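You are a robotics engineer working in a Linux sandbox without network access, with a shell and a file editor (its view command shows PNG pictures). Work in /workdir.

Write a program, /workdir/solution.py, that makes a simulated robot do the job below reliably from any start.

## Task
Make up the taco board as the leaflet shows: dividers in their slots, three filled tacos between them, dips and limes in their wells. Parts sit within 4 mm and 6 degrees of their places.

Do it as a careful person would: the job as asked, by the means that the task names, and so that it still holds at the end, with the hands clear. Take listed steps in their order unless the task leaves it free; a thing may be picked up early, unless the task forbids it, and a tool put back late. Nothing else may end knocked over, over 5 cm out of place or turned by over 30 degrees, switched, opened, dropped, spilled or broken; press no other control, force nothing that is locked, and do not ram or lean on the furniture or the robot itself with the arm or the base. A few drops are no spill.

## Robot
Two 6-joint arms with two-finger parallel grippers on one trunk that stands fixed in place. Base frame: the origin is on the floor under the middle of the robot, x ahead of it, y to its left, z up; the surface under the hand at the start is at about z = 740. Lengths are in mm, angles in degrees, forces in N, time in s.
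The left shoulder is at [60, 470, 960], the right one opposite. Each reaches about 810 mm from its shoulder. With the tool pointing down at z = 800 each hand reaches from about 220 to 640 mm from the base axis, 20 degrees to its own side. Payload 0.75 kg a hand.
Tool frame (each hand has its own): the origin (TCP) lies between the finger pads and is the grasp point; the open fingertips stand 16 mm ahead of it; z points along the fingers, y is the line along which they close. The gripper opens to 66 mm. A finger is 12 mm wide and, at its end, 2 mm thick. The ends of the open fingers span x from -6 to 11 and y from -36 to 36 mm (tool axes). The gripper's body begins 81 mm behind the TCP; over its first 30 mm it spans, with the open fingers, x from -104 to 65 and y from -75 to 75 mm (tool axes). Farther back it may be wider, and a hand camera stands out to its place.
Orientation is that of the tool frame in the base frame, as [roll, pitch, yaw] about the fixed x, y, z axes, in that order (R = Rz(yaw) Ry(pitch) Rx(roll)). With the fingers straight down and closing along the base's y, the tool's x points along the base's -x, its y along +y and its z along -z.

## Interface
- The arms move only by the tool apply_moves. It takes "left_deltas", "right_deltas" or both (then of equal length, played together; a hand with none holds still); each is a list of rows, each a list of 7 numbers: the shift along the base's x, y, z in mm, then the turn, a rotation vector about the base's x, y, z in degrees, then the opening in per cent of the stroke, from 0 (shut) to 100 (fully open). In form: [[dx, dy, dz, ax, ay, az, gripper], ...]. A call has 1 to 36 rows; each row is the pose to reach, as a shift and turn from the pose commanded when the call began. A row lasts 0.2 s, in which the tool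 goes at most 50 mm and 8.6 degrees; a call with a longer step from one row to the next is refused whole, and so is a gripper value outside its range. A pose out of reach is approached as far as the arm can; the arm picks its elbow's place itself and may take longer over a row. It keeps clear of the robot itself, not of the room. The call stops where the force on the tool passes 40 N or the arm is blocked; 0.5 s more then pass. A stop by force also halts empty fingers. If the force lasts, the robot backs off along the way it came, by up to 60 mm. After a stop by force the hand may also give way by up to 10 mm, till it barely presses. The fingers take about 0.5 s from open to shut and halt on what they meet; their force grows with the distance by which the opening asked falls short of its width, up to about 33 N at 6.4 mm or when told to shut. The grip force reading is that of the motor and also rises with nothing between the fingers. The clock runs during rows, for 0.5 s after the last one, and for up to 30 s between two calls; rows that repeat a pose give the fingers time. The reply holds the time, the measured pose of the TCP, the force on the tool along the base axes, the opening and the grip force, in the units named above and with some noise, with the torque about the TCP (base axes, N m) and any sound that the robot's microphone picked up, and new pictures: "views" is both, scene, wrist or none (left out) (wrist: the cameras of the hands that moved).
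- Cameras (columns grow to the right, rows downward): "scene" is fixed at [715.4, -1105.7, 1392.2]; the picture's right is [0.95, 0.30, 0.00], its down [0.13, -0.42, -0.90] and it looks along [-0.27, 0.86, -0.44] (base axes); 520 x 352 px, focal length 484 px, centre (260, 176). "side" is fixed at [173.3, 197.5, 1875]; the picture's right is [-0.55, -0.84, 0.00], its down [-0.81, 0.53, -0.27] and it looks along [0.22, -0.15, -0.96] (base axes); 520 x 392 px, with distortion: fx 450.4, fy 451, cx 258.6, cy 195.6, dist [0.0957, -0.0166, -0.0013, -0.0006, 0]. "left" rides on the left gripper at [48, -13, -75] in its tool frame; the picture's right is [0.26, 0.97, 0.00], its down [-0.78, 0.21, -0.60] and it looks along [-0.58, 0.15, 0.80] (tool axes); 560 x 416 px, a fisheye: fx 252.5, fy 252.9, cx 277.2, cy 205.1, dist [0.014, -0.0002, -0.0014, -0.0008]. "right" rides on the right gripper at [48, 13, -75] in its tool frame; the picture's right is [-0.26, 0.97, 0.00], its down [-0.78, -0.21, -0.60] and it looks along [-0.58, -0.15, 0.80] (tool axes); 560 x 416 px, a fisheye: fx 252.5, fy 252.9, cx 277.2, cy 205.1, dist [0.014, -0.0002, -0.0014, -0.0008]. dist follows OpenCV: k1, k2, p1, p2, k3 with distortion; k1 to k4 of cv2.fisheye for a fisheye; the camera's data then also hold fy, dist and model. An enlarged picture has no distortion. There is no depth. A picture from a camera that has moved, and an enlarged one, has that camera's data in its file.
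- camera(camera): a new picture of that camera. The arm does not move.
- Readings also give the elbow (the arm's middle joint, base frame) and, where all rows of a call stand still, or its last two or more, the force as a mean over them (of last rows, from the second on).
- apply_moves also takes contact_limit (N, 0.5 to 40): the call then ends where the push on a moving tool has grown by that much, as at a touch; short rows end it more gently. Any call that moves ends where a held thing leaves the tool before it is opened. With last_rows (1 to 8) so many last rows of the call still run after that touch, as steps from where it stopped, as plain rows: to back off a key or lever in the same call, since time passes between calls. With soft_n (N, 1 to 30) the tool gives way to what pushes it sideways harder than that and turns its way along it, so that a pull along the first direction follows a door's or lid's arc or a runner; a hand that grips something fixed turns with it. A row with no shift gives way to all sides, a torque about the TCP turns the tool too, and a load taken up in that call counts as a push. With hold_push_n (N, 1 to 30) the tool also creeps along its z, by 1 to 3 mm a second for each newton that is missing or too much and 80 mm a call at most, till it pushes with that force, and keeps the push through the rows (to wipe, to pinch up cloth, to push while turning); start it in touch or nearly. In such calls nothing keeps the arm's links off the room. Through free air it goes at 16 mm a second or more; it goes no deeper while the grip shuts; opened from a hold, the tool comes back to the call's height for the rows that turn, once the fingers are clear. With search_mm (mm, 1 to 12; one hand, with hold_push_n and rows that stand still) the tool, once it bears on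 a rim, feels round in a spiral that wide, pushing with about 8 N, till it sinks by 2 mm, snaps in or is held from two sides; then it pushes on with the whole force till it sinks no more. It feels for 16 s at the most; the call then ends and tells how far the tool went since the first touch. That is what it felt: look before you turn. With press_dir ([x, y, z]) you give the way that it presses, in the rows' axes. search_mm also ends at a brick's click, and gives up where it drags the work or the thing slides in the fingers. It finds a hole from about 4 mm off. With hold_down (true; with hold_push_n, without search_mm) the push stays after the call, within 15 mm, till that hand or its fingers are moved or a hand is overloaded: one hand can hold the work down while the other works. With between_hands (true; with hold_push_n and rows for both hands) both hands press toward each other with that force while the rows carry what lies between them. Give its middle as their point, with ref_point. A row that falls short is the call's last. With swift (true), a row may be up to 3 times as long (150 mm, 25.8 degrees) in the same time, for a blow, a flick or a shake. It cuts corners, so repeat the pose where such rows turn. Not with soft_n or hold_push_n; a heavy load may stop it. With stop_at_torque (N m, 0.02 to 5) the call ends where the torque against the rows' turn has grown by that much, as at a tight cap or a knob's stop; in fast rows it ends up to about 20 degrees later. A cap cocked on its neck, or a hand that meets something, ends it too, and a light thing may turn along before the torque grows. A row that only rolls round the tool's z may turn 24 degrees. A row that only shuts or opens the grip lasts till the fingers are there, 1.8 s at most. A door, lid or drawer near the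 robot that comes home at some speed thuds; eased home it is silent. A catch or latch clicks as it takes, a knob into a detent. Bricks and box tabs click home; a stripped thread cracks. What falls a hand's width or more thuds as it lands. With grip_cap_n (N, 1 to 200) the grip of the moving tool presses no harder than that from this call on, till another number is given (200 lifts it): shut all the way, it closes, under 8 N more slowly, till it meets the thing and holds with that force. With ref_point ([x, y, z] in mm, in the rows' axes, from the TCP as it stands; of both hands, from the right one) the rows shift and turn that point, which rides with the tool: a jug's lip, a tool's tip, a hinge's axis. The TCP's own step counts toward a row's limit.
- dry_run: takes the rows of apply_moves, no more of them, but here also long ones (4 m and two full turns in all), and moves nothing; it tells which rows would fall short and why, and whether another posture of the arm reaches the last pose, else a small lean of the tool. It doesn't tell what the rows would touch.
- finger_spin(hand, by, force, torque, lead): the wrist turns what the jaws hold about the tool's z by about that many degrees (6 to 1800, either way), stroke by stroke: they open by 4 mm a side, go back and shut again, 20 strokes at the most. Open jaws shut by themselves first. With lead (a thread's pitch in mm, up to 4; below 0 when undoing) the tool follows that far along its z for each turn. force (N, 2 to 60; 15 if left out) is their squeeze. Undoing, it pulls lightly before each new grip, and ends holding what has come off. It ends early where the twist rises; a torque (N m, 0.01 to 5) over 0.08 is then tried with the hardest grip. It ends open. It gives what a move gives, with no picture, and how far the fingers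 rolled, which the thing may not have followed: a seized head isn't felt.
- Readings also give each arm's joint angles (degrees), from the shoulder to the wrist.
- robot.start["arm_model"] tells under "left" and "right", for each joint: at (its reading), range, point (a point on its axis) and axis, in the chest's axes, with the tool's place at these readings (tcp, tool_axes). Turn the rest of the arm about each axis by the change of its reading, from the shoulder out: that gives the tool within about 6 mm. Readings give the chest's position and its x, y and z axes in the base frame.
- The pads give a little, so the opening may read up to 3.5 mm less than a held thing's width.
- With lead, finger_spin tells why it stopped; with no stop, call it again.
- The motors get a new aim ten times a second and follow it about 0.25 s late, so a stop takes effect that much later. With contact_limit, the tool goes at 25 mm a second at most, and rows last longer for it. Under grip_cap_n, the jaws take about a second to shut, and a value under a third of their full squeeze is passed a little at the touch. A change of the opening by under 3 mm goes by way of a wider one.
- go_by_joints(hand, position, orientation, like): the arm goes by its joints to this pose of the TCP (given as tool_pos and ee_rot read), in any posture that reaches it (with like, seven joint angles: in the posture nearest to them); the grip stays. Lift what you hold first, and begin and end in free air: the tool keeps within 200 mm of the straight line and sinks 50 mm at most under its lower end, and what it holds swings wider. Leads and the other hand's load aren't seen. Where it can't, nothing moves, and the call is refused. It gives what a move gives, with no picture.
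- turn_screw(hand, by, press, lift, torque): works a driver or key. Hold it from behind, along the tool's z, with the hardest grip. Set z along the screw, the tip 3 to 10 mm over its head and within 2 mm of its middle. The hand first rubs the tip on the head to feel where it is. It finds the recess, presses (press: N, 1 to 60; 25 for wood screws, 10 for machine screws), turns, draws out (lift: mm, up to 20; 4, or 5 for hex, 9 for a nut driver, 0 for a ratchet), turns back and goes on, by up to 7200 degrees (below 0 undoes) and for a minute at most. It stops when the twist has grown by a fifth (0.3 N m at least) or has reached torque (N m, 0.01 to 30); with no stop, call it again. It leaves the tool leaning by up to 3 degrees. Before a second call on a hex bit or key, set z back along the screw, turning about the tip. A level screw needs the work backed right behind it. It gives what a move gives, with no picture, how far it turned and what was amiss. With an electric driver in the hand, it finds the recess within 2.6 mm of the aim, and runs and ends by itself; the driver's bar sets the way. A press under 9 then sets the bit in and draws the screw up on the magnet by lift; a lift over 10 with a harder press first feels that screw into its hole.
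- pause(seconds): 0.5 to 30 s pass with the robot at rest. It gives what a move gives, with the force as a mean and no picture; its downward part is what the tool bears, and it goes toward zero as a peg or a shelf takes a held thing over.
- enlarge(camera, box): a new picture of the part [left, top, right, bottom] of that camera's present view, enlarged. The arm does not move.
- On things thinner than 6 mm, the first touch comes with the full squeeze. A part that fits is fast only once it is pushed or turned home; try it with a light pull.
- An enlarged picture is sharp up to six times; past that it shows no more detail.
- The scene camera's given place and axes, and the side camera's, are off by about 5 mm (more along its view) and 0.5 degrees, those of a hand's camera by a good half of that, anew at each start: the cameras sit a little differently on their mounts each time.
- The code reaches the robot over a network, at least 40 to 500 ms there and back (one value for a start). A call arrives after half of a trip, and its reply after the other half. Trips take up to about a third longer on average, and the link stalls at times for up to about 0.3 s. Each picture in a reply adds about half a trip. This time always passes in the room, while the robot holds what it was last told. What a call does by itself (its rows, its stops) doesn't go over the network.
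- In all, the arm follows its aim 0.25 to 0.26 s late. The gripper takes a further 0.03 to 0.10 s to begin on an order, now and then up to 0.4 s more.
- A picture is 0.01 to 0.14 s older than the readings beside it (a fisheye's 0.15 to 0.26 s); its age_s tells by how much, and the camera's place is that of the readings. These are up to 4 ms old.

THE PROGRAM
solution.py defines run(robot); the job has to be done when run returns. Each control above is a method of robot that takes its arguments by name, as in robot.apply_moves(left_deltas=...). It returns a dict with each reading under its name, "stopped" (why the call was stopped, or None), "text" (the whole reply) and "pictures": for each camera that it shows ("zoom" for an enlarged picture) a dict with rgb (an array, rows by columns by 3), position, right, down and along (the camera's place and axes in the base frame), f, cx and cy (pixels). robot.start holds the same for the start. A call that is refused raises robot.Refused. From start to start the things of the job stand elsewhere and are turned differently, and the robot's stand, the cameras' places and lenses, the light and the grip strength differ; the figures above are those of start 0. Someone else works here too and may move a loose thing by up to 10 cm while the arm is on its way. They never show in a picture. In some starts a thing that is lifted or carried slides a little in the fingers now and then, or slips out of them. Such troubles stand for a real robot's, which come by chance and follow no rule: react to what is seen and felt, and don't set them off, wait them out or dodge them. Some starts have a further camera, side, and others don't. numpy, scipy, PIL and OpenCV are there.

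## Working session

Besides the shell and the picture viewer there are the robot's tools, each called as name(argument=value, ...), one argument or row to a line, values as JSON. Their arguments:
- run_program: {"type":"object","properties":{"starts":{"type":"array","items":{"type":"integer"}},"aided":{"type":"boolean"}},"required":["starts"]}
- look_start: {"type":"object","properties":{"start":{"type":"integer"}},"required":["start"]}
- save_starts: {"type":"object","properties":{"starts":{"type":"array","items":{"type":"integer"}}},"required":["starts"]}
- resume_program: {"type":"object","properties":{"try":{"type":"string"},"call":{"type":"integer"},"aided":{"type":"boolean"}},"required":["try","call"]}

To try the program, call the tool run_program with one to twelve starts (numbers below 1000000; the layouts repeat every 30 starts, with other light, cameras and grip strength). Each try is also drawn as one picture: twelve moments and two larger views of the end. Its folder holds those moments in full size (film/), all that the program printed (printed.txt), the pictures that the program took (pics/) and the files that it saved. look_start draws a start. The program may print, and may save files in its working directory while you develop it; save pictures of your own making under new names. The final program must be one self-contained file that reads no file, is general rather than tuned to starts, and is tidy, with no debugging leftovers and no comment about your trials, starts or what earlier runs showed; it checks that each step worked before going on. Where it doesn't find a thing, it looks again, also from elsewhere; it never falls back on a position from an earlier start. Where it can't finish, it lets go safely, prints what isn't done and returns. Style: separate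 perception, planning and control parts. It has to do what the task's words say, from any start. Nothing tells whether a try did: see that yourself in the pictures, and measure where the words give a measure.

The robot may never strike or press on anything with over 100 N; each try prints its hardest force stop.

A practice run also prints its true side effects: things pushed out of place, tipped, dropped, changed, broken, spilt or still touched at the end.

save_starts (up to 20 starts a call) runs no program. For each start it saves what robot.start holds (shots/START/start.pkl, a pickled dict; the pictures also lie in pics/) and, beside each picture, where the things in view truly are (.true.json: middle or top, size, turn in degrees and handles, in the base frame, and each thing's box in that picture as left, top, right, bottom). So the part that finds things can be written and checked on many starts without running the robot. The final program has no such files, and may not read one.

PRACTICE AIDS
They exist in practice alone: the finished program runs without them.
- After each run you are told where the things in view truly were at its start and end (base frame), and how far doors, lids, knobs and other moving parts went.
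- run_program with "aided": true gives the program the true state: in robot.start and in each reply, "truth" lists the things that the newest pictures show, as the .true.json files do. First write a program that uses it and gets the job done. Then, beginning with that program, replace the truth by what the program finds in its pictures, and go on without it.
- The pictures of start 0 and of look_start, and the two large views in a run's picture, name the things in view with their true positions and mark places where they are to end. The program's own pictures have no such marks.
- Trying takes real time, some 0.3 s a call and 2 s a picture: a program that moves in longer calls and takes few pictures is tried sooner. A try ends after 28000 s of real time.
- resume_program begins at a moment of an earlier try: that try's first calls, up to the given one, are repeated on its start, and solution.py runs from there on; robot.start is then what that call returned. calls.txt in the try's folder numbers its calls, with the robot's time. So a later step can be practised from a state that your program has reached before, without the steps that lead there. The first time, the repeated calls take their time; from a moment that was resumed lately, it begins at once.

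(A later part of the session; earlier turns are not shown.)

```bash
cd /workdir && cat src/d_scene.py
```

```text
def sight_board(view, guesses, others=()):
    """The board in a view whose camera may be far from where it is thought to be, or None."""
    for guess in guesses:
        for span in (0.0, 20.0):
            start = search([view], BOARD, guess, others, [span, span, 0, 0, 0, span / 3.5])
            match = fit(view, BOARD, start, others, [20, 20, 10, 3, 3, 5], reaches=(10, 8, 6, 4, 3, 2, 2))
            if match.support > 0.41 and match.share > 0.25:
                return match
    return None


def board_guesses(views):
    for pose in likely_poses(BOARD, views, 2):
        yield from (pose, pose @ turn(Z, 180))


def adjust(arms, sightings, board):
    """Find the arms' errors and the level board's pose that explain all sightings of the board."""
    count = len(ERROR_SPREAD)
    groups = []
    for index, arm in enumerate(arms):
        own = [(view.joints, seen, weight) for view, (seen, weight) in sightings.items() if view.arm is arm]
        if own:
            groups.append((arm, slice(index * count, (index + 1) * count), *map(np.array, zip(*own))))

    def board_at(values):
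        return board @ shift(*100 * values[-3:-1]) @ turn(Z, 30 * values[-1])

    def misfits(values):
        parts = [values]
        for arm, own, joints, seen, weights in groups:
            steps = step_between(board_at(values), arm.camera(joints, values[own] * ERROR_SPREAD) @ seen)
            parts.append((weights @ steps[..., None]).ravel())
        return np.concatenate(parts)

    values = np.concatenate([arm.errors / ERROR_SPREAD for arm in arms] + [np.zeros(3)])
    for loss in ("linear", "soft_l1"):
        values = least_squares(misfits, values, loss=loss, f_scale=2.0, ftol=1e-3).x
    for arm, own, *_ in groups:
        arm.errors = values[own] * ERROR_SPREAD
    return board_at(values)


def calibrate(arms, views):
    """Calibrate the arms and their cameras' colours on the board; returns its pose, or None if the views disagree."""
    board, sightings = None, {}
    for view in views + views:
        if view in sightings:
            continue
        view.refresh()
        match = sight_board(view, itertools.chain([] if board is None else [board], board_guesses([view])))
        if match:
            doubt = 2 * inv(match.information + 1e-3 * np.eye(6)) + np.diag([0.3, 0.3, 0.3, 0.15, 0.15, 0.1]) ** 2
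            sightings[view] = inv(view.camera) @ match.pose, inv(np.linalg.cholesky(doubt))
            board = adjust(arms, sightings, level(match.pose, TABLE) if board is None else board)
    for view in views:
        view.refresh()
    strays = [norm(origin(view.camera @ seen) - origin(board)) for view, (seen, _) in sightings.items()]
    note("calibration", np.array(strays))  #DEV
    if min(sum(view.arm is arm for view in sightings) for arm in arms) < 4 or max(strays) > 5:
        for arm in arms:
            arm.errors = np.zeros(len(ERROR_SPREAD))
        return None
    top = apply(board, grid(np.arange(-100, 101, 10), np.arange(-150, 151, 10), [BOARD_TOP]))
    for arm in arms:
        colours = [sample(view.rgb, view.project(top))[view.shows(top)] for view in sightings if view.arm is arm]
        gains = BOARD_COLOUR / np.median(np.vstack(colours), 0)
        arm.balance = gains / gains.mean()
    return board


def best_views(views, kind, pose, others, most):
    """The views that show most of a thing at this pose, nearest and steepest first."""
    corners = apply(pose, kind.shape.points[::5])

    def merit(view):
        sight = view.eye - origin(pose)
        return view.shows(corners, others).mean() ** 3 * unit(sight)[Z] ** 2 * 300 / norm(sight)

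    merits = {view: merit(view) for view in views}
    ranked = sorted(views, key=merits.get, reverse=True)[:most]
    return [view for view in ranked if merits[view] > max(0.02, 0.25 * merits[ranked[0]])]


def home_in(view, kind, pose, others, height_spread):
    """Fit a standing thing, searching on from each result till it stays."""
    reach, spin = max(8.0, kind.shape.radius / 4), 1.0 if kind.period else 1e-3
    for _ in range(5):
        start = search([view], kind, pose, others, [reach, 7, 0, 0, 0, 7 * bool(kind.period)])
        match = fit(view, kind, start, others, [8, 8, height_spread, 0.1, 0.1, 7 * spin], pose, (5.0, 3.5, 2.5, 2.0))
        if abs(step_between(pose, match.pose)[[X, Y, 5]]).max() < 3.5:
            break
        pose = at_height(match.pose, origin(pose)[Z])
    return match


def rated(kind, pose, views, others):
    """How well the views, on average, show the thing at about this pose."""
    matches = [fit(view, kind, pose, others, [2, 2, 1.5, 0.3, 0.3, 1.5 if kind.period else 1e-3]) for view in views]
    means = np.mean([(match.share, match.support, match.colour, match.inside) for match in matches], 0)
    return Match(pose, sum(match.information for match in matches), *means)


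def examine(kind, pose, views, others):
    """Fit a standing thing in the best view, and rate it by that view and the next best."""
    views = best_views(views, kind, pose, others, 3)
    return rated(kind, home_in(views[0], kind, pose, others, 1.5).pose, views, others) if views else Match(pose)


def triangulate(kind, pose, views, others):
    """Fit a filling that may lie tilted and at any height, in several views at once."""
    for span in (14, 10, 6):
        pose = search(views, kind, pose, others, [span, span, span, 0, 0, 0])
        pose = search(views, kind, pose, others, [0, 0, 0, 0, span, span])
    for _ in range(4):
        matches = [fit(view, kind, pose, others, [6, 6, 6, 8, 6, 6], reaches=(4.0, 2.5)) for view in views]
        pull = sum(match.information @ step_between(pose, match.pose) for match in matches)
        pose = nudged(pose, np.linalg.solve(sum(match.information for match in matches) + 0.01 * np.eye(6), pull))
    if tilt(pose) > 100:
        pose = pose @ shift(z=kind.shape.size[Z]) @ turn(Y, 180)
    return rated(kind, pose, views, others)


def examine_fallen(kind, pose, views, others):
    """Fit a filling near a standing pose, however it may have come to lie."""
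    views, middle = best_views(views, kind, pose, (), 3), shift(z=kind.shape.size[Z] / 2)
    if len(views) < 2:
        return Match(pose)
    return max((triangulate(kind, shift(z=rise) @ pose @ middle @ turn(X, roll) @ inv(middle), views, others)
                for rise, roll in ((10, 0), (45, 0), (10, -45), (10, 45), (10, -90))), key=lambda match: match.quality)


def overlap(first, second):
    """The share of the smaller thing's footprint that lies within the other's."""
    outlines = [apply(thing.pose, prism(thing.kind.shape.footprint, 0))[:, :2].astype(np.float32)
                for thing in (first, second)]
    return cv2.intersectConvexConvex(*outlines)[0] / min(map(cv2.contourArea, outlines))


def rests(kind, pose, things):
    """Whether a part at this pose would lie on the table or the things, neither sunk into them nor afloat."""
    return abs(clearance(pose[None], kind.shape.points, things)[0]) < 6


def sightings_of(kind, count, views, known, fallen):
    """Parts of a kind that the views may show, each with its quality and whether it lies tilted or on something."""
    for rank, pose in enumerate(likely_poses(kind, views, 2 * count + 7, known)):
        for flip in kind.flips:
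            flat = examine(kind, pose @ turn(Z, flip), views, known)
            yield flat.quality, Thing(kind, grounded(flat.pose, known)), False
            if fallen and kind in FILLINGS and (rank < 2 or flat.quality > 0.45):
                match = examine_fallen(kind, flat.pose, views, known)
                lying = grounded(match.pose, known)
                note("  fallen", kind.name, origin(match.pose), tilt(match.pose), match.quality, "flat", flat.quality)  #DEV
                if tilt(match.pose) < 7 and origin(match.pose)[Z] < origin(lying)[Z] + 6:
                    yield match.quality - 0.05, Thing(kind, lying), False
                elif match.quality > 0.9 and rests(kind, match.pose, known):
                    yield min(match.quality - 0.2, 0.95), Thing(kind, match.pose), True


def detect(wanted, views, known, least, fallen=False):
    """Parts beside the known things, or fallen on to them, best first, of each kind as many as are wanted at most."""
    sightings = [sighting for kind in set(wanted) for sighting in sightings_of(kind, wanted.count(kind), views, known, fallen)]
    found, wanted = [], list(wanted)
    for quality, part, aloft in sorted(sightings, key=lambda sighting: -sighting[0]):
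        rivals = [other for other in known + found
                  if other.kind not in FLOORS and (not aloft or part.kind.colours[0] in other.kind.colours)]
        if part.kind in wanted and quality > least and all(overlap(part, other) < 0.2 + 0.3 * aloft for other in rivals):
            wanted.remove(part.kind)
            found.append(part)
            note("found", part.kind.name, origin(part.pose), heading(part.pose), tilt(part.pose), quality)  #DEV
    return found


def frame_scores(kind, frame, poses, views, margin):
    """How clearly an edge runs, and the kind's colour ends, along a four-sided frame at each pose."""
    sides = np.roll(frame, -1, 0) - frame
    outline = (frame + sides * np.linspace(0.12, 0.88, 5 if margin > 10 else 12)[:, None, None]).reshape(-1, 3)
    inward = np.resize(unit(np.roll(sides, -1, 0)), outline.shape) * margin
    total, weight = 0.0, 0.05
    for view in views:
        material = view.material(kind.colours)
        inner, outer = (view.project(apply(poses, outline + side * inward)) for side in (1, -1))
        trust = sample(view.free, inner) * sample(view.free, outer) * norm(inner - outer, axis=2) ** 2 / margin ** 2
        score = sample(material, inner) - sample(material, outer)
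        if margin < 10:
            score += np.tanh(3 * norm(sample(view.tones, inner) - sample(view.tones, outer), axis=2))
        total, weight = total + trust * score, weight + trust
    return (total / weight).mean(1)


def find_frames(kind, frame, yaws, count, views):
    """Large things that show a four-sided frame, such as a rim, by a search from coarse to fine."""
    x, y, yaw = grid(np.arange(280, 900, 25), np.arange(-700, 850, 25), yaws).T
    poses = shift(x, y, TABLE) @ turn(Z, yaw)
    scores = frame_scores(kind, frame, poses, views, 22.0)
    things = []
    while len(things) < count and scores.max() > 0.25:
        pose = poses[scores.argmax()]
        scores[norm(origin(poses) - origin(pose), axis=1) < 1.5 * kind.shape.radius] = 0
        for span, margin in ((30, 12.0), (14, 6.0), (6, 3.5)):
            x, y, yaw = grid(*[np.linspace(-span, span, 7)] * 3).T
            near = pose @ shift(x, y) @ turn(Z, yaw / 3)
            pose = near[frame_scores(kind, frame, near, views, margin).argmax()]
        things.append(Thing(kind, pose))
    return things


ROBOT_BODY = [Thing(BEAM, shift(z=TABLE))] + [Thing(ARM_FOOT, shift(60.0, y, TABLE)) for y in (470.0, -470.0)]


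def find_furniture(views):
    bins = find_frames(BINS, BIN_RIM, (0,), 2, views)
    walls = [Thing(WALL, shift(0, origin(row.pose)[Y] + 100, TABLE)) for row in bins if origin(row.pose)[Y] > 0]
    return (find_frames(TRAY, prism(rectangle(*TRAY.shape.size[:2]), TRAY.shape.size[Z]), (0, 90), 2, views)
            + find_frames(LEAFLET, SHEET, (-12, 0, 12), 1, views) + bins + walls + ROBOT_BODY)


class Scene:
    """What is known to stand on the table, kept up to date from the views."""

    def __init__(self, steps):
        self.steps, self.places = steps, [place for step in steps for place in step]
        self.board = self.board_home = None
        self.furniture, self.loose, self.placed = list(ROBOT_BODY), [], {}
        self.bare, self.failures = np.zeros((0, 3)), defaultdict(list)

    def things(self, *without):
        return [thing for thing in [self.board, *self.furniture, *self.loose, *self.placed.values()]
                if thing and thing not in without]

    def due(self):
        """The open places of the first step that isn't complete."""
        return next(filter(None, ([place for place in step if place not in self.placed] for step in self.steps)), [])

    def shell_at(self, place):
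        """The place of the shell that holds a filling's place, or None."""
        return next((other for other in self.placed if other.kind is SHELL and place.kind in FILLINGS
                     and origin(other.pose)[Y] == origin(place.pose)[Y]), None)

    def layers(self, place):
        """The places and parts of the fillings that lie in the same taco as this place."""
        return {other: part for other, part in self.placed.items()
                if other.kind in FILLINGS and np.array_equal(origin(other.pose)[:2], origin(place.pose)[:2])}

    def contents(self, shell):
        """The fillings that lie in a shell, in their places or not."""
        return [part for part in self.things() if part.kind in FILLINGS and part.top < shell.top and overlap(part, shell) > 0.7]

    def goal(self, place):
        """The pose for a place; a filling goes half the way with its shell."""
        shell = self.shell_at(place)
        x, y, _, yaw = self.error(self.placed[shell], shell) / 2 if shell else np.zeros(4)
        return self.board.pose @ place.pose @ shift(x, y) @ turn(Z, yaw)

    def accept(self, part, place):
        self.loose.remove(part)
        self.placed[place] = part

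    def reopen(self, place):
        self.loose.append(self.placed.pop(place))

    def unaccounted(self):
        """The kinds of the parts that are still needed but whose poses aren't known."""
        needed = Counter(place.kind for place in self.places if place not in self.placed)
        return list((needed - Counter(part.kind for part in self.loose)).elements())

    def error(self, part, place):
        """The step from a place to a part, less any turn that leaves the part the same."""
        step, period = step_between(self.goal(place), part.pose), part.kind.period
        return np.append(step[:3], wrap(heading(part.pose) - heading(self.goal(place)), period) if period else 0)

    def sits(self, part, place, play):
        x, y, z, yaw = self.error(part, place)
        return part.kind is place.kind and np.hypot(x, y) < play and abs(z) < 3 and abs(yaw) < 2 + play

    def shell_sits(self, place, play):
        shell = self.shell_at(place)
        return not shell or self.sits(self.placed[shell], shell, play)

    def layers_sit(self, place, play):
        return all(self.sits(layer, own, play) for own, layer in self.layers(place).items())

    def set_board(self, pose):
        self.board, self.board_home = Thing(BOARD, pose), pose

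    def take_stock(self, views):
        """Find the furniture and the loose parts anew, all but those that nearly sit in a place."""
        self.furniture = find_furniture(views)
        self.loose = [part for part in self.loose if any(self.sits(part, place, 8) for place in self.places)]
        self.recover(views, 0.6)
        self.bare = bare_table(views, [thing for thing in self.things() if thing.kind in FLOORS] + self.loose)

    def recover(self, views, least, fallen=False):
        """Find missing parts: fillings that lie where they belong, then anything that stands on the table."""
        for place in self.due():
            if place.kind in self.unaccounted() and self.shell_at(place):
                match = examine(place.kind, self.goal(place), views, self.things())
                part = Thing(place.kind, level(match.pose, origin(self.goal(place))[Z]))
                if match.support + 0.7 * match.inside > 0.7 and all(overlap(part, other) < 0.2 for other in self.loose):
                    self.loose.append(part)
        self.loose += detect(self.unaccounted(), views, self.things(), least, fallen)
        for part in self.loose:
            part.failures = self.failures[part.kind]

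    def locate(self, part, view, held=()):
        """Bring a standing part's pose up to date; False if the view doesn't show it near there."""
        others = self.things(part) + list(held)
        match = home_in(view, part.kind, part.pose, others, 0.5)
        if match.quality < 0.7 and self._stands_alone(part, part.pose):
            for x, y in ((0, 18), (0, -18), (25, 0), (-25, 0)):
                rival = home_in(view, part.kind, part.pose @ shift(x, y), others, 0.5)
                if rival.quality > match.quality + 0.1 and self._stands_alone(part, rival.pose):
                    match = rival
        sketch("locate", view, part.kind, part.pose, match, others)  #DEV
        if match.convincing:
            part.pose = at_height(match.pose, origin(part.pose)[Z])
        return match.convincing

    def _stands_alone(self, part, pose):
        return all(overlap(Thing(part.kind, pose), other) < 0.2
                   for other in [*self.loose, *self.placed.values()] if other is not part)

    def track_trays(self, part, view):
        """Bring up to date the pose of any tray whose rim runs near the part."""
        for tray in (thing for thing in self.furniture if thing.kind is TRAY):
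            beyond = (abs(origin(inv(tray.pose) @ part.pose)[:2]) - TRAY.shape.size[:2] / 2).max()
            if abs(beyond) < part.kind.shape.radius + 30:
                others = self.things(tray)
                start = search([view], TRAY_RIM, tray.pose, others, [14, 14, 0, 0, 0, 4])
                match = fit(view, TRAY_RIM, start, others, [8, 8, 0.3, 0.05, 0.05, 3], tray.pose, (6.0, 4.0, 2.5))
                sketch("tray", view, TRAY, tray.pose, match, others)  #DEV
                if match.support > 0.45:
                    tray.pose = level(match.pose, TABLE)

    def check_seat(self, part, view):
        """See whether a part thought to be down in its hole rests on the rim instead, at one side or all round."""
        kind, others = part.kind, self.things(part)
        slope = np.degrees(WELL_DEPTH / kind.shape.size[X])
        perches = [shift(z=WELL_DEPTH)] + [turn(Z, yaw) @ shift(1.5, 0, WELL_DEPTH / 2) @ turn(Y, -slope) @ turn(Z, -yaw)
                                           for yaw in range(0, 360, kind.period or 60)]
        seated, *perched = [fit(view, kind, part.pose @ change, others, [3, 3, 0.5, 0.3, 0.3, 2 if kind.period else 1e-3],
                                reaches=(7.0, 4.0, 2.5, 2.0)) for change in [np.eye(4)] + perches]
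        best = max(perched, key=lambda match: match.support)
        note("  seat", seated.support, np.array([match.support for match in perched]) * 100)  #DEV
        if best.support > seated.support + 0.08:
            part.pose = best.pose

    def locate_held(self, part, view):
        """Bring the pose of a part in the fingers up to date, as it may have slid; a slice is squeezed narrower."""
        kind, spin = part.kind, 1.0 if part.kind.period else 1e-3
        if kind.shape is SLICE:
            kind = replace(kind, shape=Shape(SLICE.corners * [1, min((view.opening + 0.5) / SLICE.size[Y], 1), 1]))
        firm = fit(view, kind, part.pose, [], [2.0, 0.8, 0.5, 0.3, 0.4, 1.0 * spin], reaches=(5.0, 3.5, 2.5, 2.5))
        starts = [search([view], kind, part.pose, [], [8, 0, 6, 0, pitch, 0]) for pitch in (0, 10)]
        slid = max((fit(view, kind, start, [], [6, 1, 6, 0.5, 7, 3 * spin], part.pose, (8.0, 5.0, 3.5, 2.5))
                    for start in starts), key=lambda match: match.support)
        match = slid if slid.support > firm.support + 0.07 else firm
        sketch("held" + ("-slid" if match is slid else ""), view, kind, part.pose, match, [])  #DEV
        if match.support > 0.25:
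            part.pose = match.pose
        return match.support > 0.25

    def track_board(self, view, held=()):
        """Bring the pose of the board, and of all that is placed on it, up to date."""
        others = self.things(self.board) + list(held)
        match = fit(view, BOARD, self.board.pose, others, [1.0, 1.0, 0.6, 0.1, 0.1, 0.25], self.board_home, (5.0, 3.5, 2.5))
        if match.support < 0.36:
            start = search([view], BOARD, self.board.pose, others, [9, 9, 6, 0, 0, 0])
            rival = fit(view, BOARD, start, others, [2.0, 2.0, 1.5, 0.2, 0.2, 0.5], reaches=(5.0, 3.5, 2.5))
            if rival.support > max(match.support + 0.12, 0.36):
                match = rival
        sketch("board", view, BOARD, self.board_home, match, others)  #DEV
        if match.support > 0.26:
            self._move_board(match.pose)
            self.board_home = level(nudged(self.board_home, 0.3 * step_between(self.board_home, match.pose)), TABLE)
        return match.support > 0.26

    def track_place(self, place, view, held=()):
        """Track the board, and for a filling its shell, which may hide the board; False if neither shows."""
        seen = self.track_board(view, held)
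        if shell := self.placed.get(self.shell_at(place)):
            before, contents = shell.pose, self.layers(place).values()
            located = self.locate(shell, view, held)
            if norm(origin(shell.pose) - origin(before)) < 6:
                return seen or located
            for part in contents:
                part.pose = shell.pose @ inv(before) @ part.pose
        return seen

    def track_layers(self, place, view):
        """Track the fillings that lie half hidden under the one of this place."""
        for part in self.layers(place).values():
            others, lengthwise = self.things(part), 0.5 if part.kind is MEAT else 3.0  # the meat's ends hardly show
            start = search([view], part.kind, part.pose, others, [1.5 * lengthwise, 4, 0, 0, 0, 3])
            match = fit(view, part.kind, start, others, [lengthwise, 3, 0.4, 0.1, 0.1, 2], part.pose, (3.5, 2.5, 2.0))
            sketch("layer", view, part.kind, part.pose, match, others)  #DEV
            if match.support > 0.35 and match.share > 0.25:
                part.pose = at_height(match.pose, origin(part.pose)[Z])

    def confirm(self, place, view):
        """Whether the view shows the place's part within the task's bounds."""
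        part = self.placed[place]
        return self.track_board(view) and self.locate(part, view) and self.sits(part, place, LAST_PLAY)

    def find_board(self, views):
        """Find the board anew, as it may have been moved."""
        for view in views:
            match = sight_board(view, itertools.chain([self.board.pose], board_guesses(views)), self.things(self.board))
            if match:
                self.board_home = level(match.pose, TABLE)
                self._move_board(self.board_home)
                return

    def _move_board(self, pose):
        change = pose @ inv(self.board.pose)
        for thing in [self.board, *self.placed.values()]:
            thing.pose = change @ thing.pose
```

```bash
cd /workdir && cat src/e_planning.py
```

```text
# =============================================================================
# Planning
# =============================================================================

@dataclass
class Grip:
    """How a kind is held: its width, the height of the point pinched, and how far the tips go past that."""

    width: float
    height: float
    depth: float
    offsets: tuple
    force: float


GRIPS = {
    DIVIDER: Grip(18.0, 29.0, 7.0, (0, -11, 11, -22, 22), 28.0),
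    SHELL: Grip(51.0, 56.0, 10.0, (0,), 6.0),
    MEAT: Grip(25.0, 11.0, 6.0, (0, -16, 16, -32, 32), 10.0),
    CHEESE: Grip(24.0, 7.0, 3.0, (0, -14, 14, -28, 28), 8.0),
    TOMATO: Grip(25.0, 7.0, 3.0, (0,), 3.5),
    AVOCADO: Grip(25.0, 7.0, 3.0, (0,), 3.5),
    LIME: Grip(46.0, 25.0, 8.0, (0,), 6.0),
    CREAM: Grip(54.0, 25.0, 7.0, (0,), 14.0),
    SALSA: Grip(54.0, 25.0, 7.0, (0,), 14.0),
}
GOES_ALONG = {MEAT: 0.4, CHEESE: 0.9, TOMATO: 1.0, AVOCADO: 1.0}  # the share of a filling's slide that the other layers make
RELEASE_GAP = 3.5
LEANS = (0, 8, 16, 24, 30, 36, 41, 46, 50, 54, -8, -16, -24, -32, -40)
RECKLESS = 24.0  # the cost beyond which a move risks more harm than good
PAD_LEAN = 41  # leaning farther, a fingertip that presses down touches with its slippery flank


def finger_points():
    """Points on one finger, from its inner face outward."""
    depth, along, out = grid([0, 4, 8, 12, 17, 23, 30, 38, 47, 58, 70], [-1, 0, 1], [0, 1]).T
    return np.column_stack([along * np.minimum(6 + 0.36 * depth, 27.5),
                            np.where(out, np.minimum(2.5 + 0.42 * depth, 29), 0.085 * depth), depth])


FINGER = finger_points()
HAND_BODY = np.vstack([
    grid([-22, 24], [-76, -57, -38, 38, 57, 76], [90]), grid([-22, 24], [-76, 76], [120]),  # rail
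    grid([-52], [-24, 0, 24], [86]), grid([-65], [-24, 0, 24], [98]),  # camera
    grid([45, 80, 115], [-25, 0, 25], [114]), grid([128], [-25, 25], [140]),  # bracket
    grid([-40, 40], [-40, 40], [165, 205, 250]),  # wrist
])


def hand_points(opening, shut=STROKE):
    """Points on the hand, and on the way that its fingertips take as they close to that width."""
    tips = [FINGER[FINGER[:, Z] == 0] + [0, width / 2, 0] for width in np.arange(shut, opening - 3, 8)]
    finger = np.vstack([FINGER + [0, opening / 2, 0]] + tips)
    return np.vstack([finger, finger * [1, -1, 1], HAND_BODY])


def clearance(poses, points, things, floor=TABLE):
    """For each pose, the room that the points leave above or beside the things; less for points far out."""
    placed = apply(poses, points).reshape(-1, 3)
    gaps = np.minimum(placed[:, Z] - floor, 30.0)
    for thing in things:
        shape, local = thing.kind.shape, apply(inv(thing.pose), placed)
        near = np.flatnonzero(((local > shape.corners.min(0) - 30) & (local < shape.corners.max(0) + 30)).all(1))
        for planes in shape.covers:
            gaps[near] = np.minimum(gaps[near], (local[near] @ planes[:, :3].T + planes[:, 3]).max(1, initial=-99))
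    return (gaps.reshape(-1, len(points)) - np.clip(0.06 * (points[:, Z] - 30), 0, 6)).min(1)


def hand_room(arm, poses, points, things):
    """The hand's clearance as it truly stands, and from the robot's body as the robot reckons it from its orders."""
    joints = arm.joints_for(poses)
    orders = arm.forward(joints - arm.sag(joints))
    return np.minimum(clearance(poses, points, things), clearance(orders, points, ROBOT_BODY, floor=0.0) - 7)


def raised(arm, poses, rise):
    """The hand's poses lifted, and drawn toward the shoulder where the arm would fall short."""
    wrist = origin(poses) + HAND_LENGTH * poses[..., :3, Z] - arm.shoulder
    reach, radius = np.maximum(norm(wrist, axis=-1), 596.0), norm(wrist[..., :2], axis=-1)
    pull = np.minimum(np.sqrt(reach ** 2 - (wrist[..., Z] + rise) ** 2) / radius, 1) - 1
    return shift(wrist[..., X] * pull, wrist[..., Y] * pull, rise) @ poses


def hover(poses):
    """Where the hand waits to see what it is to grasp, or has just let go."""
    return shift(z=34.0) @ poses @ shift(z=32.0)


def strain(arm, poses, rise=34.0):
    """A cost for nearing the arm's limits on the way down to each pose."""
    slack = np.minimum(arm.slack(poses), arm.slack(shift(z=rise) @ poses))
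    return np.where(slack > 0, np.exp(-slack / 6) + (arm.joints_for(poses)[..., 5] / 200) ** 2, np.inf)


def misgiving(part, poses):
    """A cost for coming to a part much as the hand did when it failed."""
    return sum(3 * np.exp(-(step_between(failure, poses) ** 2).sum(1) / 18 ** 2) for failure in part.failures)


@cache
def grasps(kind, askew=False):
    """The hand's poses in a part's frame as it comes and once it has squared the part, the widths to span, and costs."""
    grip, height = GRIPS[kind], kind.shape.size[Z]
    twists, rolls, lifts = (0,), (0,), (0, 5) if kind is MEAT else (0,)
    if askew:
        twists += (-18, 18, -35, 35, -48, 48) if kind.period else ()
        rolls += (-8, 8, -16, 16)
        lifts = (3, 8) if kind is MEAT else lifts
    offset, flip, twist, roll, lift, lean = grid(grip.offsets, kind.flips, twists, rolls, lifts, LEANS).T
    pinch = shift(offset, 0, grip.height + lift + 2.5 * np.sin(np.radians(abs(lean))) + 0.12 * abs(roll)) @ turn(Z, flip)
    tips = turn(Y, -lean) @ shift(z=-grip.depth)
    hands, spans = pinch @ turn(Z, twist) @ turn(X, roll) @ tips, np.full(len(lean), grip.width)
    costs = (((lean - 5) / 32) ** 2 + (offset / 22) ** 2 + (twist / (12 if kind.shape is SLICE else 22)) ** 2
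             + (roll / 8) ** 2 + (lift / 5) ** 2)
    if askew and kind.period:
        x, y, z = np.moveaxis(apply(inv(hands), prism(kind.shape.points[::3, :2], height - 1, height - 6)), -1, 0)
        between = (z > 0) & (abs(x) < 6 + 0.36 * z)
        low, high = np.where(between, y, 0).min(1), np.where(between, y, 0).max(1)
        hands, spans = hands @ shift(y=(low + high) / 2), np.maximum(2 * np.ceil((high - low) / 2), grip.width)
    usable = (spans <= STROKE - 5) & (spans * np.cos(np.radians(twist)) > grip.width - 1)
    return hands[usable], (pinch @ tips)[usable], spans[usable], costs[usable]


def symmetries(kind):
    return turn(Z, np.arange(0, 360, kind.period or 15))


def pick_costs(arm, part, hands, spans, others):
    """For hand poses in the part's frame: the cost of picking it up so, and the opening to come with."""
    poses = part.pose @ hands
    base = strain(arm, poses) + misgiving(part, poses)
    costs, openings = np.full(len(poses), np.inf), np.zeros(len(poses))
    for width, gap in itertools.product(np.unique(spans), (7.0, 4.5, 2.5)):
        index, opening = np.flatnonzero(np.isfinite(base) & (spans == width)), min(width + 2 * gap, STROKE)
        room = np.minimum(hand_room(arm, poses[index], hand_points(opening, width), others),
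                          hand_room(arm, hover(poses[index]), hand_points(STROKE), others) - 3)
        cost = base[index] + np.where(room > -3, 0.4 * np.maximum(3.5 - room, 0) ** 2, np.inf) + 40 / (opening - width) ** 2
        openings[index] = np.where(cost < costs[index], opening, openings[index])
        costs[index] = np.minimum(cost, costs[index])
    return costs, openings


def release_rise(kind, poses, others):
    """How far above each pose the fingers must stay, as they do not fit down into a shell."""
    rises, points = np.zeros(len(poses)), hand_points(GRIPS[kind].width + RELEASE_GAP)
    most, room = (56.0, 1.8) if kind in FILLINGS else (4.0, 0.8)
    for step in most / 2 ** np.arange(1, 7):
        rises += step * (clearance(shift(z=rises + step) @ poses, points, others) < room)
    return np.where(rises < 0.98 * most, rises, np.inf)


def place_costs(arm, kind, poses, others):
    costs = strain(arm, poses, 65.0 if kind in FILLINGS else 45.0)
    index = np.flatnonzero(np.isfinite(costs))
    rises = release_rise(kind, poses[index], others)
    room = clearance(shift(z=np.minimum(rises, 99)) @ poses[index], HAND_BODY, others)
    costs[index] += rises / 20 + (np.maximum(10 - room, 0) / 6) ** 2
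    return costs


@dataclass
class Move:
    """The hand's pose in a part's frame to take it and to hold it, and where the part is to stand.

    The manner is to carry the part, to drag it under the fingertips, or to shove it a little by its sides.
    A final move ends in the part's place.
    """

    cost: float
    arm: ArmModel
    part: Thing
    grasp: np.ndarray
    hold: np.ndarray
    opening: float
    goal: np.ndarray
    final: bool
    manner: str = "carry"


def cheapest(moves):
    return min(moves, key=lambda move: move.cost)


class Options:
    """For each of a set of grasps, the cheapest way for one arm to pick a part up with it."""

    def __init__(self, arm, part, others, askew=False):
        self.arm, self.part = arm, part
        self.hands, self.holds, spans, own_costs = grasps(part.kind, askew)
        turns = symmetries(part.kind)
        costs, openings = (values.reshape(len(turns), -1) for values in pick_costs(
            arm, part, (turns[:, None] @ self.hands).reshape(-1, 4, 4), np.tile(spans, len(turns)), others))
        self.costs, self.turns = costs.min(0) + own_costs, turns[costs.argmin(0)]
        self.openings = np.choose(costs.argmin(0), openings)

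    def move(self, further_costs, goals, final):
        best = np.argmin(self.costs + further_costs)
        spin = self.turns[best]
        return Move((self.costs + further_costs)[best], self.arm, self.part, spin @ self.hands[best],
                    spin @ self.holds[best], self.openings[best], goals[best] @ inv(spin), final)


def endings(arm, kind, goal, others):
    """For each plain grasp, the cost of setting the part in its place, and the turn in which to."""
    goals = goal @ symmetries(kind)
    costs = place_costs(arm, kind, (goals[:, None] @ grasps(kind)[0]).reshape(-1, 4, 4), others).reshape(len(goals), -1)
    return costs.min(0), goals[costs.argmin(0)]


def resting_spots(kind, things, bare):
    """Poses on the board, the trays and the bare table where a part can stand for a while, well clear of all else."""
    turns = turn(Z, np.arange(0, kind.period or 1, 30))
    body = np.vstack([kind.shape.points[::4], [0, 0, 0]]) * [1, 1, 0] + [0, 0, 16]
    body = np.vstack([body, body * [0.5, 0.5, 1]])

    def every_way(points):
        return (shift(*points.T)[:, None] @ turns).reshape(-1, 4, 4)

    def clear(poses, obstacles):
        return poses[clearance(poses, body, [Thing(thing.kind, shift(z=40) @ thing.pose) for thing in obstacles]) > 12]

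    spots = [] if kind is DIVIDER else [clear(every_way(bare), things)]
    for floor in (thing for thing in things if thing.kind in FLOORS):
        half = floor.kind.shape.size[:2] / 2
        pitch, margin = (12, 3) if floor.kind is BOARD else (24, 16)
        local = every_way(grid(*[np.arange(-limit, limit, pitch) for limit in half], [FLOORS[floor.kind]]))
        foot = apply(local, prism(kind.shape.footprint, 0))[..., :2]
        fits = (abs(foot) < half - margin).all((1, 2))
        if floor.kind is BOARD:
            core = (foot + foot.mean(1, keepdims=True)) / 2
            for hole in HOLES:
                fits &= ~(abs(core - hole.mean(0)) < np.ptp(hole, axis=0) / 2 + 3).all(2).any(1)
        spots.append(clear(floor.pose @ local[fits], [thing for thing in things if thing.kind not in FLOORS]))
    return np.vstack(spots)


def relays(part, finishes, spots, others, askew):
    """Moves to resting spots from which an arm can take the part on to its place, rather not at the table's edge."""
    kind, turns = part.kind, symmetries(part.kind)
    hands, *_, own_costs = grasps(kind)

    def reach_costs(arm, poses, costs):
        few = np.argsort(costs)[:12]
        return (strain(arm, spots[:, None, None] @ turns[:, None] @ poses[few]) + costs[few]).min((1, 2))

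    starts = [Options(arm, part, others, askew) for arm in finishes]
    risks = 1.5 * np.exp((origin(spots)[:, X].min(initial=np.inf) - origin(spots)[:, X]) / 40)
    bounds = (risks + np.min([reach_costs(start.arm, start.holds, start.costs) for start in starts], 0)
              + np.min([reach_costs(arm, hands, own_costs + costs) for arm, (costs, _) in finishes.items()], 0))
    moves = []
    for index in np.argsort(bounds)[:60]:
        if bounds[index] + 0.8 >= min((move.cost for move in moves), default=np.inf):
            break
        resting = Thing(kind, spots[index])
        onward = risks[index] + min(Options(arm, resting, others).move(*finishes[arm], True).cost for arm in finishes)
        for start in starts:
            few = np.argsort(start.costs)[:12]
            costs = np.full((len(turns), len(start.holds)), np.inf)
            costs[:, few] = pick_costs(start.arm, resting, (turns[:, None] @ start.holds[few]).reshape(-1, 4, 4),
                                       GRIPS[kind].width, others)[0].reshape(len(turns), -1)
            moves.append(start.move(costs.min(0) + onward, resting.pose @ turns[costs.argmin(0)], False))
    return moves


def presses(kind, levers=(0,), asides=(0, -6, 6), twists=range(0, 360, 15)):
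    """The hand's poses in a part's frame with the fingertips on its top, and their costs."""
    twist, lean, aside, lever = grid(twists, [lean for lean in LEANS if lean <= PAD_LEAN], asides, levers).T
    hands = shift(lever, aside, kind.shape.size[Z]) @ turn(Z, twist) @ turn(Y, -lean) @ shift(6 * np.sign(lean))
    return hands, (lean / 45) ** 2 + abs(aside) / 5 + abs(lever - levers[0]) / 25


def press_costs(arm, poses, opening, others):
    costs = strain(arm, poses, 12.0) / 2
    index = np.flatnonzero(np.isfinite(costs))
    costs[index] += np.maximum(3 - hand_room(arm, poses[index], hand_points(opening), others), 0) ** 2
    return costs


def slides_to(arm, part, goals, others, hands, costs, opening=0.0, final=False):
    """For each goal, the best of these presses to slide a part there under the fingertips."""
    costs = costs + misgiving(part, part.pose @ hands) + press_costs(arm, part.pose @ hands, opening, others)
    few = np.argsort(costs)[:120]
    for goal in goals:
        halfway = nudged(part.pose, step_between(part.pose, goal) / 2)
        totals = costs[few] + sum(press_costs(arm, pose @ hands[few], opening, others) for pose in (halfway, goal))
        hand = hands[few[totals.argmin()]]
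        yield Move(totals.min(), arm, part, hand, hand, opening, goal, final, "drag")


def nudge_goal(part, place, scene):
    """Where to drag a filling so that it and the layers that go along with it share the error, and where to press it.

    A filling that lies askew is swung about one end instead.
    """
    x, y, _, yaw = scene.error(part, place)
    if abs(yaw) > 4.0:
        end = np.copysign(part.kind.shape.size[X] / 2, -y * yaw) * np.sign(part.pose[:3, X] @ scene.board.pose[:3, X])
        return part.pose @ shift(end) @ turn(Z, -np.clip(0.6 * yaw, -5, 5)) @ shift(-end), -0.6 * end
    layers = scene.layers(place)
    errors = np.array([[x, y]] + [scene.error(layer, own)[:2] for own, layer in layers.items()])
    shares = np.array([[1.0]] + [[GOES_ALONG[layer.kind]] for layer in layers.values()])
    ways = grid(*[np.arange(-20, 20.1, 0.5)] * 2)
    way = ways[np.argmin((norm(errors + shares * ways[:, None], axis=2) ** 4).sum(1) + 0.3 * norm(ways, axis=1))]
    return shift(*scene.board.pose[:2, :2] @ way) @ part.pose, 0.0


def slides(part, bearings, others):
    """Poses to which a part can slide in a line, farthest first; straight away from the robot, it may push fillings."""
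    waist = part.kind.shape.points[::3] * [1, 1, 0] + [0, 0, 6]
    for bearing in bearings:
        poses = shift(*np.outer(turn(Z, bearing)[:2, X], np.arange(0, 391 if bearing else 61, 10))) @ part.pose
        room = clearance(poses, waist, [thing for thing in others
                                        if thing.kind is not BEAM and (bearing or thing.kind not in FILLINGS)])
        x, y, _ = origin(poses).T
        free = (room >= min(room[0] - 1, 5)) & (x > min(x[0] - 3, 260)) & (abs(y) < max(abs(y[0]) + 10, 500))
        yield from poses[np.minimum.accumulate(free)][:1:-3]


def drags(arms, part, others):
    """Drags after which a part can be picked up better than now, at once or after one more away from the robot."""
    def pick_cost(pose):
        return min(Options(arm, Thing(part.kind, pose), others, True).costs.min() for arm in arms)

    nearest = min((thing for thing in others if thing.kind in FLOORS), key=lambda thing: norm(thing.middle - part.middle))
    ends = list(slides(part, np.append(np.arange(0, 360, 30), heading(nearest.pose) + np.arange(0, 360, 90)), others))
    ways = presses(part.kind, part.kind.shape.size[X] * np.array([0] if part.kind.shape is SLICE else [0, -0.33, 0.33]))
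    moves, present = [], pick_cost(part.pose)
    for move in map(cheapest, zip(*[slides_to(arm, part, ends, others, *ways, opening=8.0) for arm in arms])):
        if move.cost < 9 + np.sum(misgiving(part, (part.pose @ move.grasp)[None])):
            end = move.goal
            onward = min(pick_cost(end), pick_cost(next(slides(Thing(part.kind, end), [0], others), end)) + 3)
            if onward < present - 1.5:
                moves.append(replace(move, cost=move.cost + onward + norm(origin(end) - origin(part.pose)) / 80))
    return moves


def topples(arms, part, others):
    """Drags by one upper edge of a filling that has fallen on its side, to lay it flat."""
    width, height = part.kind.shape.size[Y:]
    upright = shift(*part.middle + [0, 0, width / 2 - height]) @ turn(Z, heading(part.pose))
    for arm, side in itertools.product(arms, (-1, 1)):
        hands, costs = presses(part.kind, asides=[0.2 * height * side], twists=(0, 180))
        motion = shift(*22 * side * upright[:2, Y])
        move = next(slides_to(arm, part, [motion @ part.pose], others, inv(part.pose) @ upright @ hands, costs))
        flat = grounded(motion @ upright, others)
        room = clearance(flat[None], part.kind.shape.points, others)[0]
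        yield replace(move, cost=move.cost + min(max(-room, 0), 6), goal=flat)


def shove(arm, shell, place, scene):
    """The move that shifts a shell by its sides, so that it and its fillings share what error is left."""
    offsets = np.array([origin(part.pose) - origin(shell.pose) for part in [shell, *scene.layers(place).values()]])
    x, y, _ = origin(scene.goal(place)) - (offsets.min(0) + offsets.max(0)) / 2
    goal = shift(x, y, origin(shell.pose)[Z]) @ turn(Z, heading(shell.pose) - scene.error(shell, place)[3])
    options = Options(arm, shell, scene.things(shell))
    return replace(options.move(0.0, options.turns, True), goal=goal, manner="shove")


class Planner:
    """Chooses the next move toward filling a place."""

    def __init__(self, arms, scene):
        self.arms, self.scene = arms, scene

    def next_move(self, place):
        """Set right or clear away what lies on the place, or else fetch a part; None if no move is found."""
        scene = self.scene
        ghost = Thing(place.kind, scene.goal(place))
        for part in sorted(scene.loose, key=lambda part: -part.top):
            if not place.sunk and scene.sits(part, place, 20):
                return self._set_right(part, place)
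            if overlap(part, ghost) > 0:
                own = next(other for other in [place] + scene.places if other.kind is part.kind and other not in scene.placed)
                return self._fetch([part], own, [] if own is place else [ghost])
        return self._fetch([part for part in scene.loose if part.kind is place.kind], place, [])

    def _set_right(self, part, place):
        """The best move for a shell or filling that is nearly in its place."""
        scene = self.scene
        if part.kind is SHELL:
            best = cheapest(shove(arm, part, place, scene) for arm in self.arms)
        else:
            goal, lever = nudge_goal(part, place, scene)
            best = cheapest(next(slides_to(arm, part, [goal], scene.things(part), *presses(part.kind, [lever]), final=True))
                            for arm in self.arms)
        return best if best.cost < 2 * RECKLESS else None

    def _fetch(self, parts, place, kept_clear):
        """The best move that brings one of the parts nearer to the place, and into it unless another is to be kept clear."""
        def effort(move):
            return move.cost + (0.0 if move.final else 2.5 if move.manner == "carry" else 6.0)

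        moves, stages = [], [("direct", 7.0), ("relay", 10.0), ("askew", 11.0), ("drag", RECKLESS)]
        for stage, enough in stages[1:] if kept_clear else stages:
            for part in parts:
                others = self.scene.things(part) + kept_clear
                finishes = {arm: endings(arm, part.kind, self.scene.goal(place), others) for arm in self.arms}
                if stage == "direct":
                    moves += [Options(arm, part, others).move(*finishes[arm], True) for arm in self.arms]
                elif stage != "drag":
                    spots = resting_spots(part.kind, others, self.scene.bare)
                    moves += relays(part, finishes, spots, others, stage == "askew")
                elif part.kind in FILLINGS:
                    moves += (topples if tilt(part.pose) > 50 else drags)(self.arms, part, others)
            best = min(moves, key=effort, default=None)
            if best and effort(best) < enough:
                return best
        return None


def eased(length, speed):
    """Fractions of a way, one for each row, that start and end gently."""
    rows = int(np.ceil(max(2, 1.7 * length / speed, 1.8 * length ** (1 / 3))))
    time = np.arange(1, rows + 1) / rows
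    return time ** 3 * (10 - 15 * time + 6 * time ** 2)


def straight(start, end, speed=14.0):
    step = step_between(start, end)
    return np.array([nudged(start, part * step) for part in eased(max(norm(step[:3]), 4 * norm(step[3:])), speed)])


def swing(arm, stations, speed):
    """A path by the joints from the first pose to the last that passes near those between."""
    def way(joints):
        steps = step_between(arm.hand(joints[:-1]), arm.hand(joints[1:]))
        return np.append(0, np.cumsum(np.maximum(norm(steps[:, :3], axis=1), 5.6 * norm(steps[:, 3:], axis=1)) + 1e-6))

    def along(lengths):
        return np.column_stack([np.interp(lengths, marks, column) for column in dense.T])

    corners = arm.joints_for(np.array(stations))
    dense = np.vstack([np.linspace(a, b, 8) for a, b in zip(corners, corners[1:])])
    marks = way(dense)
    lengths = eased(marks[-1], speed) * marks[-1]
    blend = np.minimum(np.minimum(lengths, marks[-1] - lengths), 25.0)
    return arm.hand((along(lengths - blend) + along(lengths) + along(lengths + blend)) / 3)


def route(arm, start, end, points, things, speed):
    """The lowest path on which the points that ride with the hand keep clear of the things."""
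    heights = np.array([origin(start)[Z], origin(end)[Z]])
    needed = min(14.0, clearance(np.array([start, end]), points, things).min() - 1.5)
    paths = []
    for rise in (0, 15, 30, 45, 60, 80, 100, 130, 170, 220):
        lifts = np.maximum(heights.min() + rise - heights, 0)
        stations = [start, raised(arm, start, lifts[0]), raised(arm, end, lifts[1]), end]
        paths.append((clearance(swing(arm, stations, 15.0), points, things).min(), -rise, stations))
        if paths[-1][0] >= needed:
            break
    return swing(arm, max(paths)[2], speed)


def vantage(arm, target, aside=0.0, back=0.0, height=1220.0, spin=20.0):
    """A pose that points the fingers at the target, with the wrist that high, aside and back from it."""
    offset = target[:2] - arm.shoulder[:2]
    bearing = np.degrees(np.arctan2(offset[1], offset[0])) + aside * arm.sign
    radius = np.clip(norm(offset) - back, 200.0, np.sqrt(585.0 ** 2 - (height - arm.shoulder[Z]) ** 2))
    wrist = origin(shift(*arm.shoulder[:2], height) @ turn(Z, bearing) @ shift(radius))
    up = unit(wrist - target)
    left = unit(np.cross(up, turn(Z, bearing)[:3, X]))
    pose = shift(*wrist)
    pose[:3, :3] = np.transpose([np.cross(left, up), left, up])
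    return pose @ turn(Z, spin * arm.sign) @ shift(z=-HAND_LENGTH)
```

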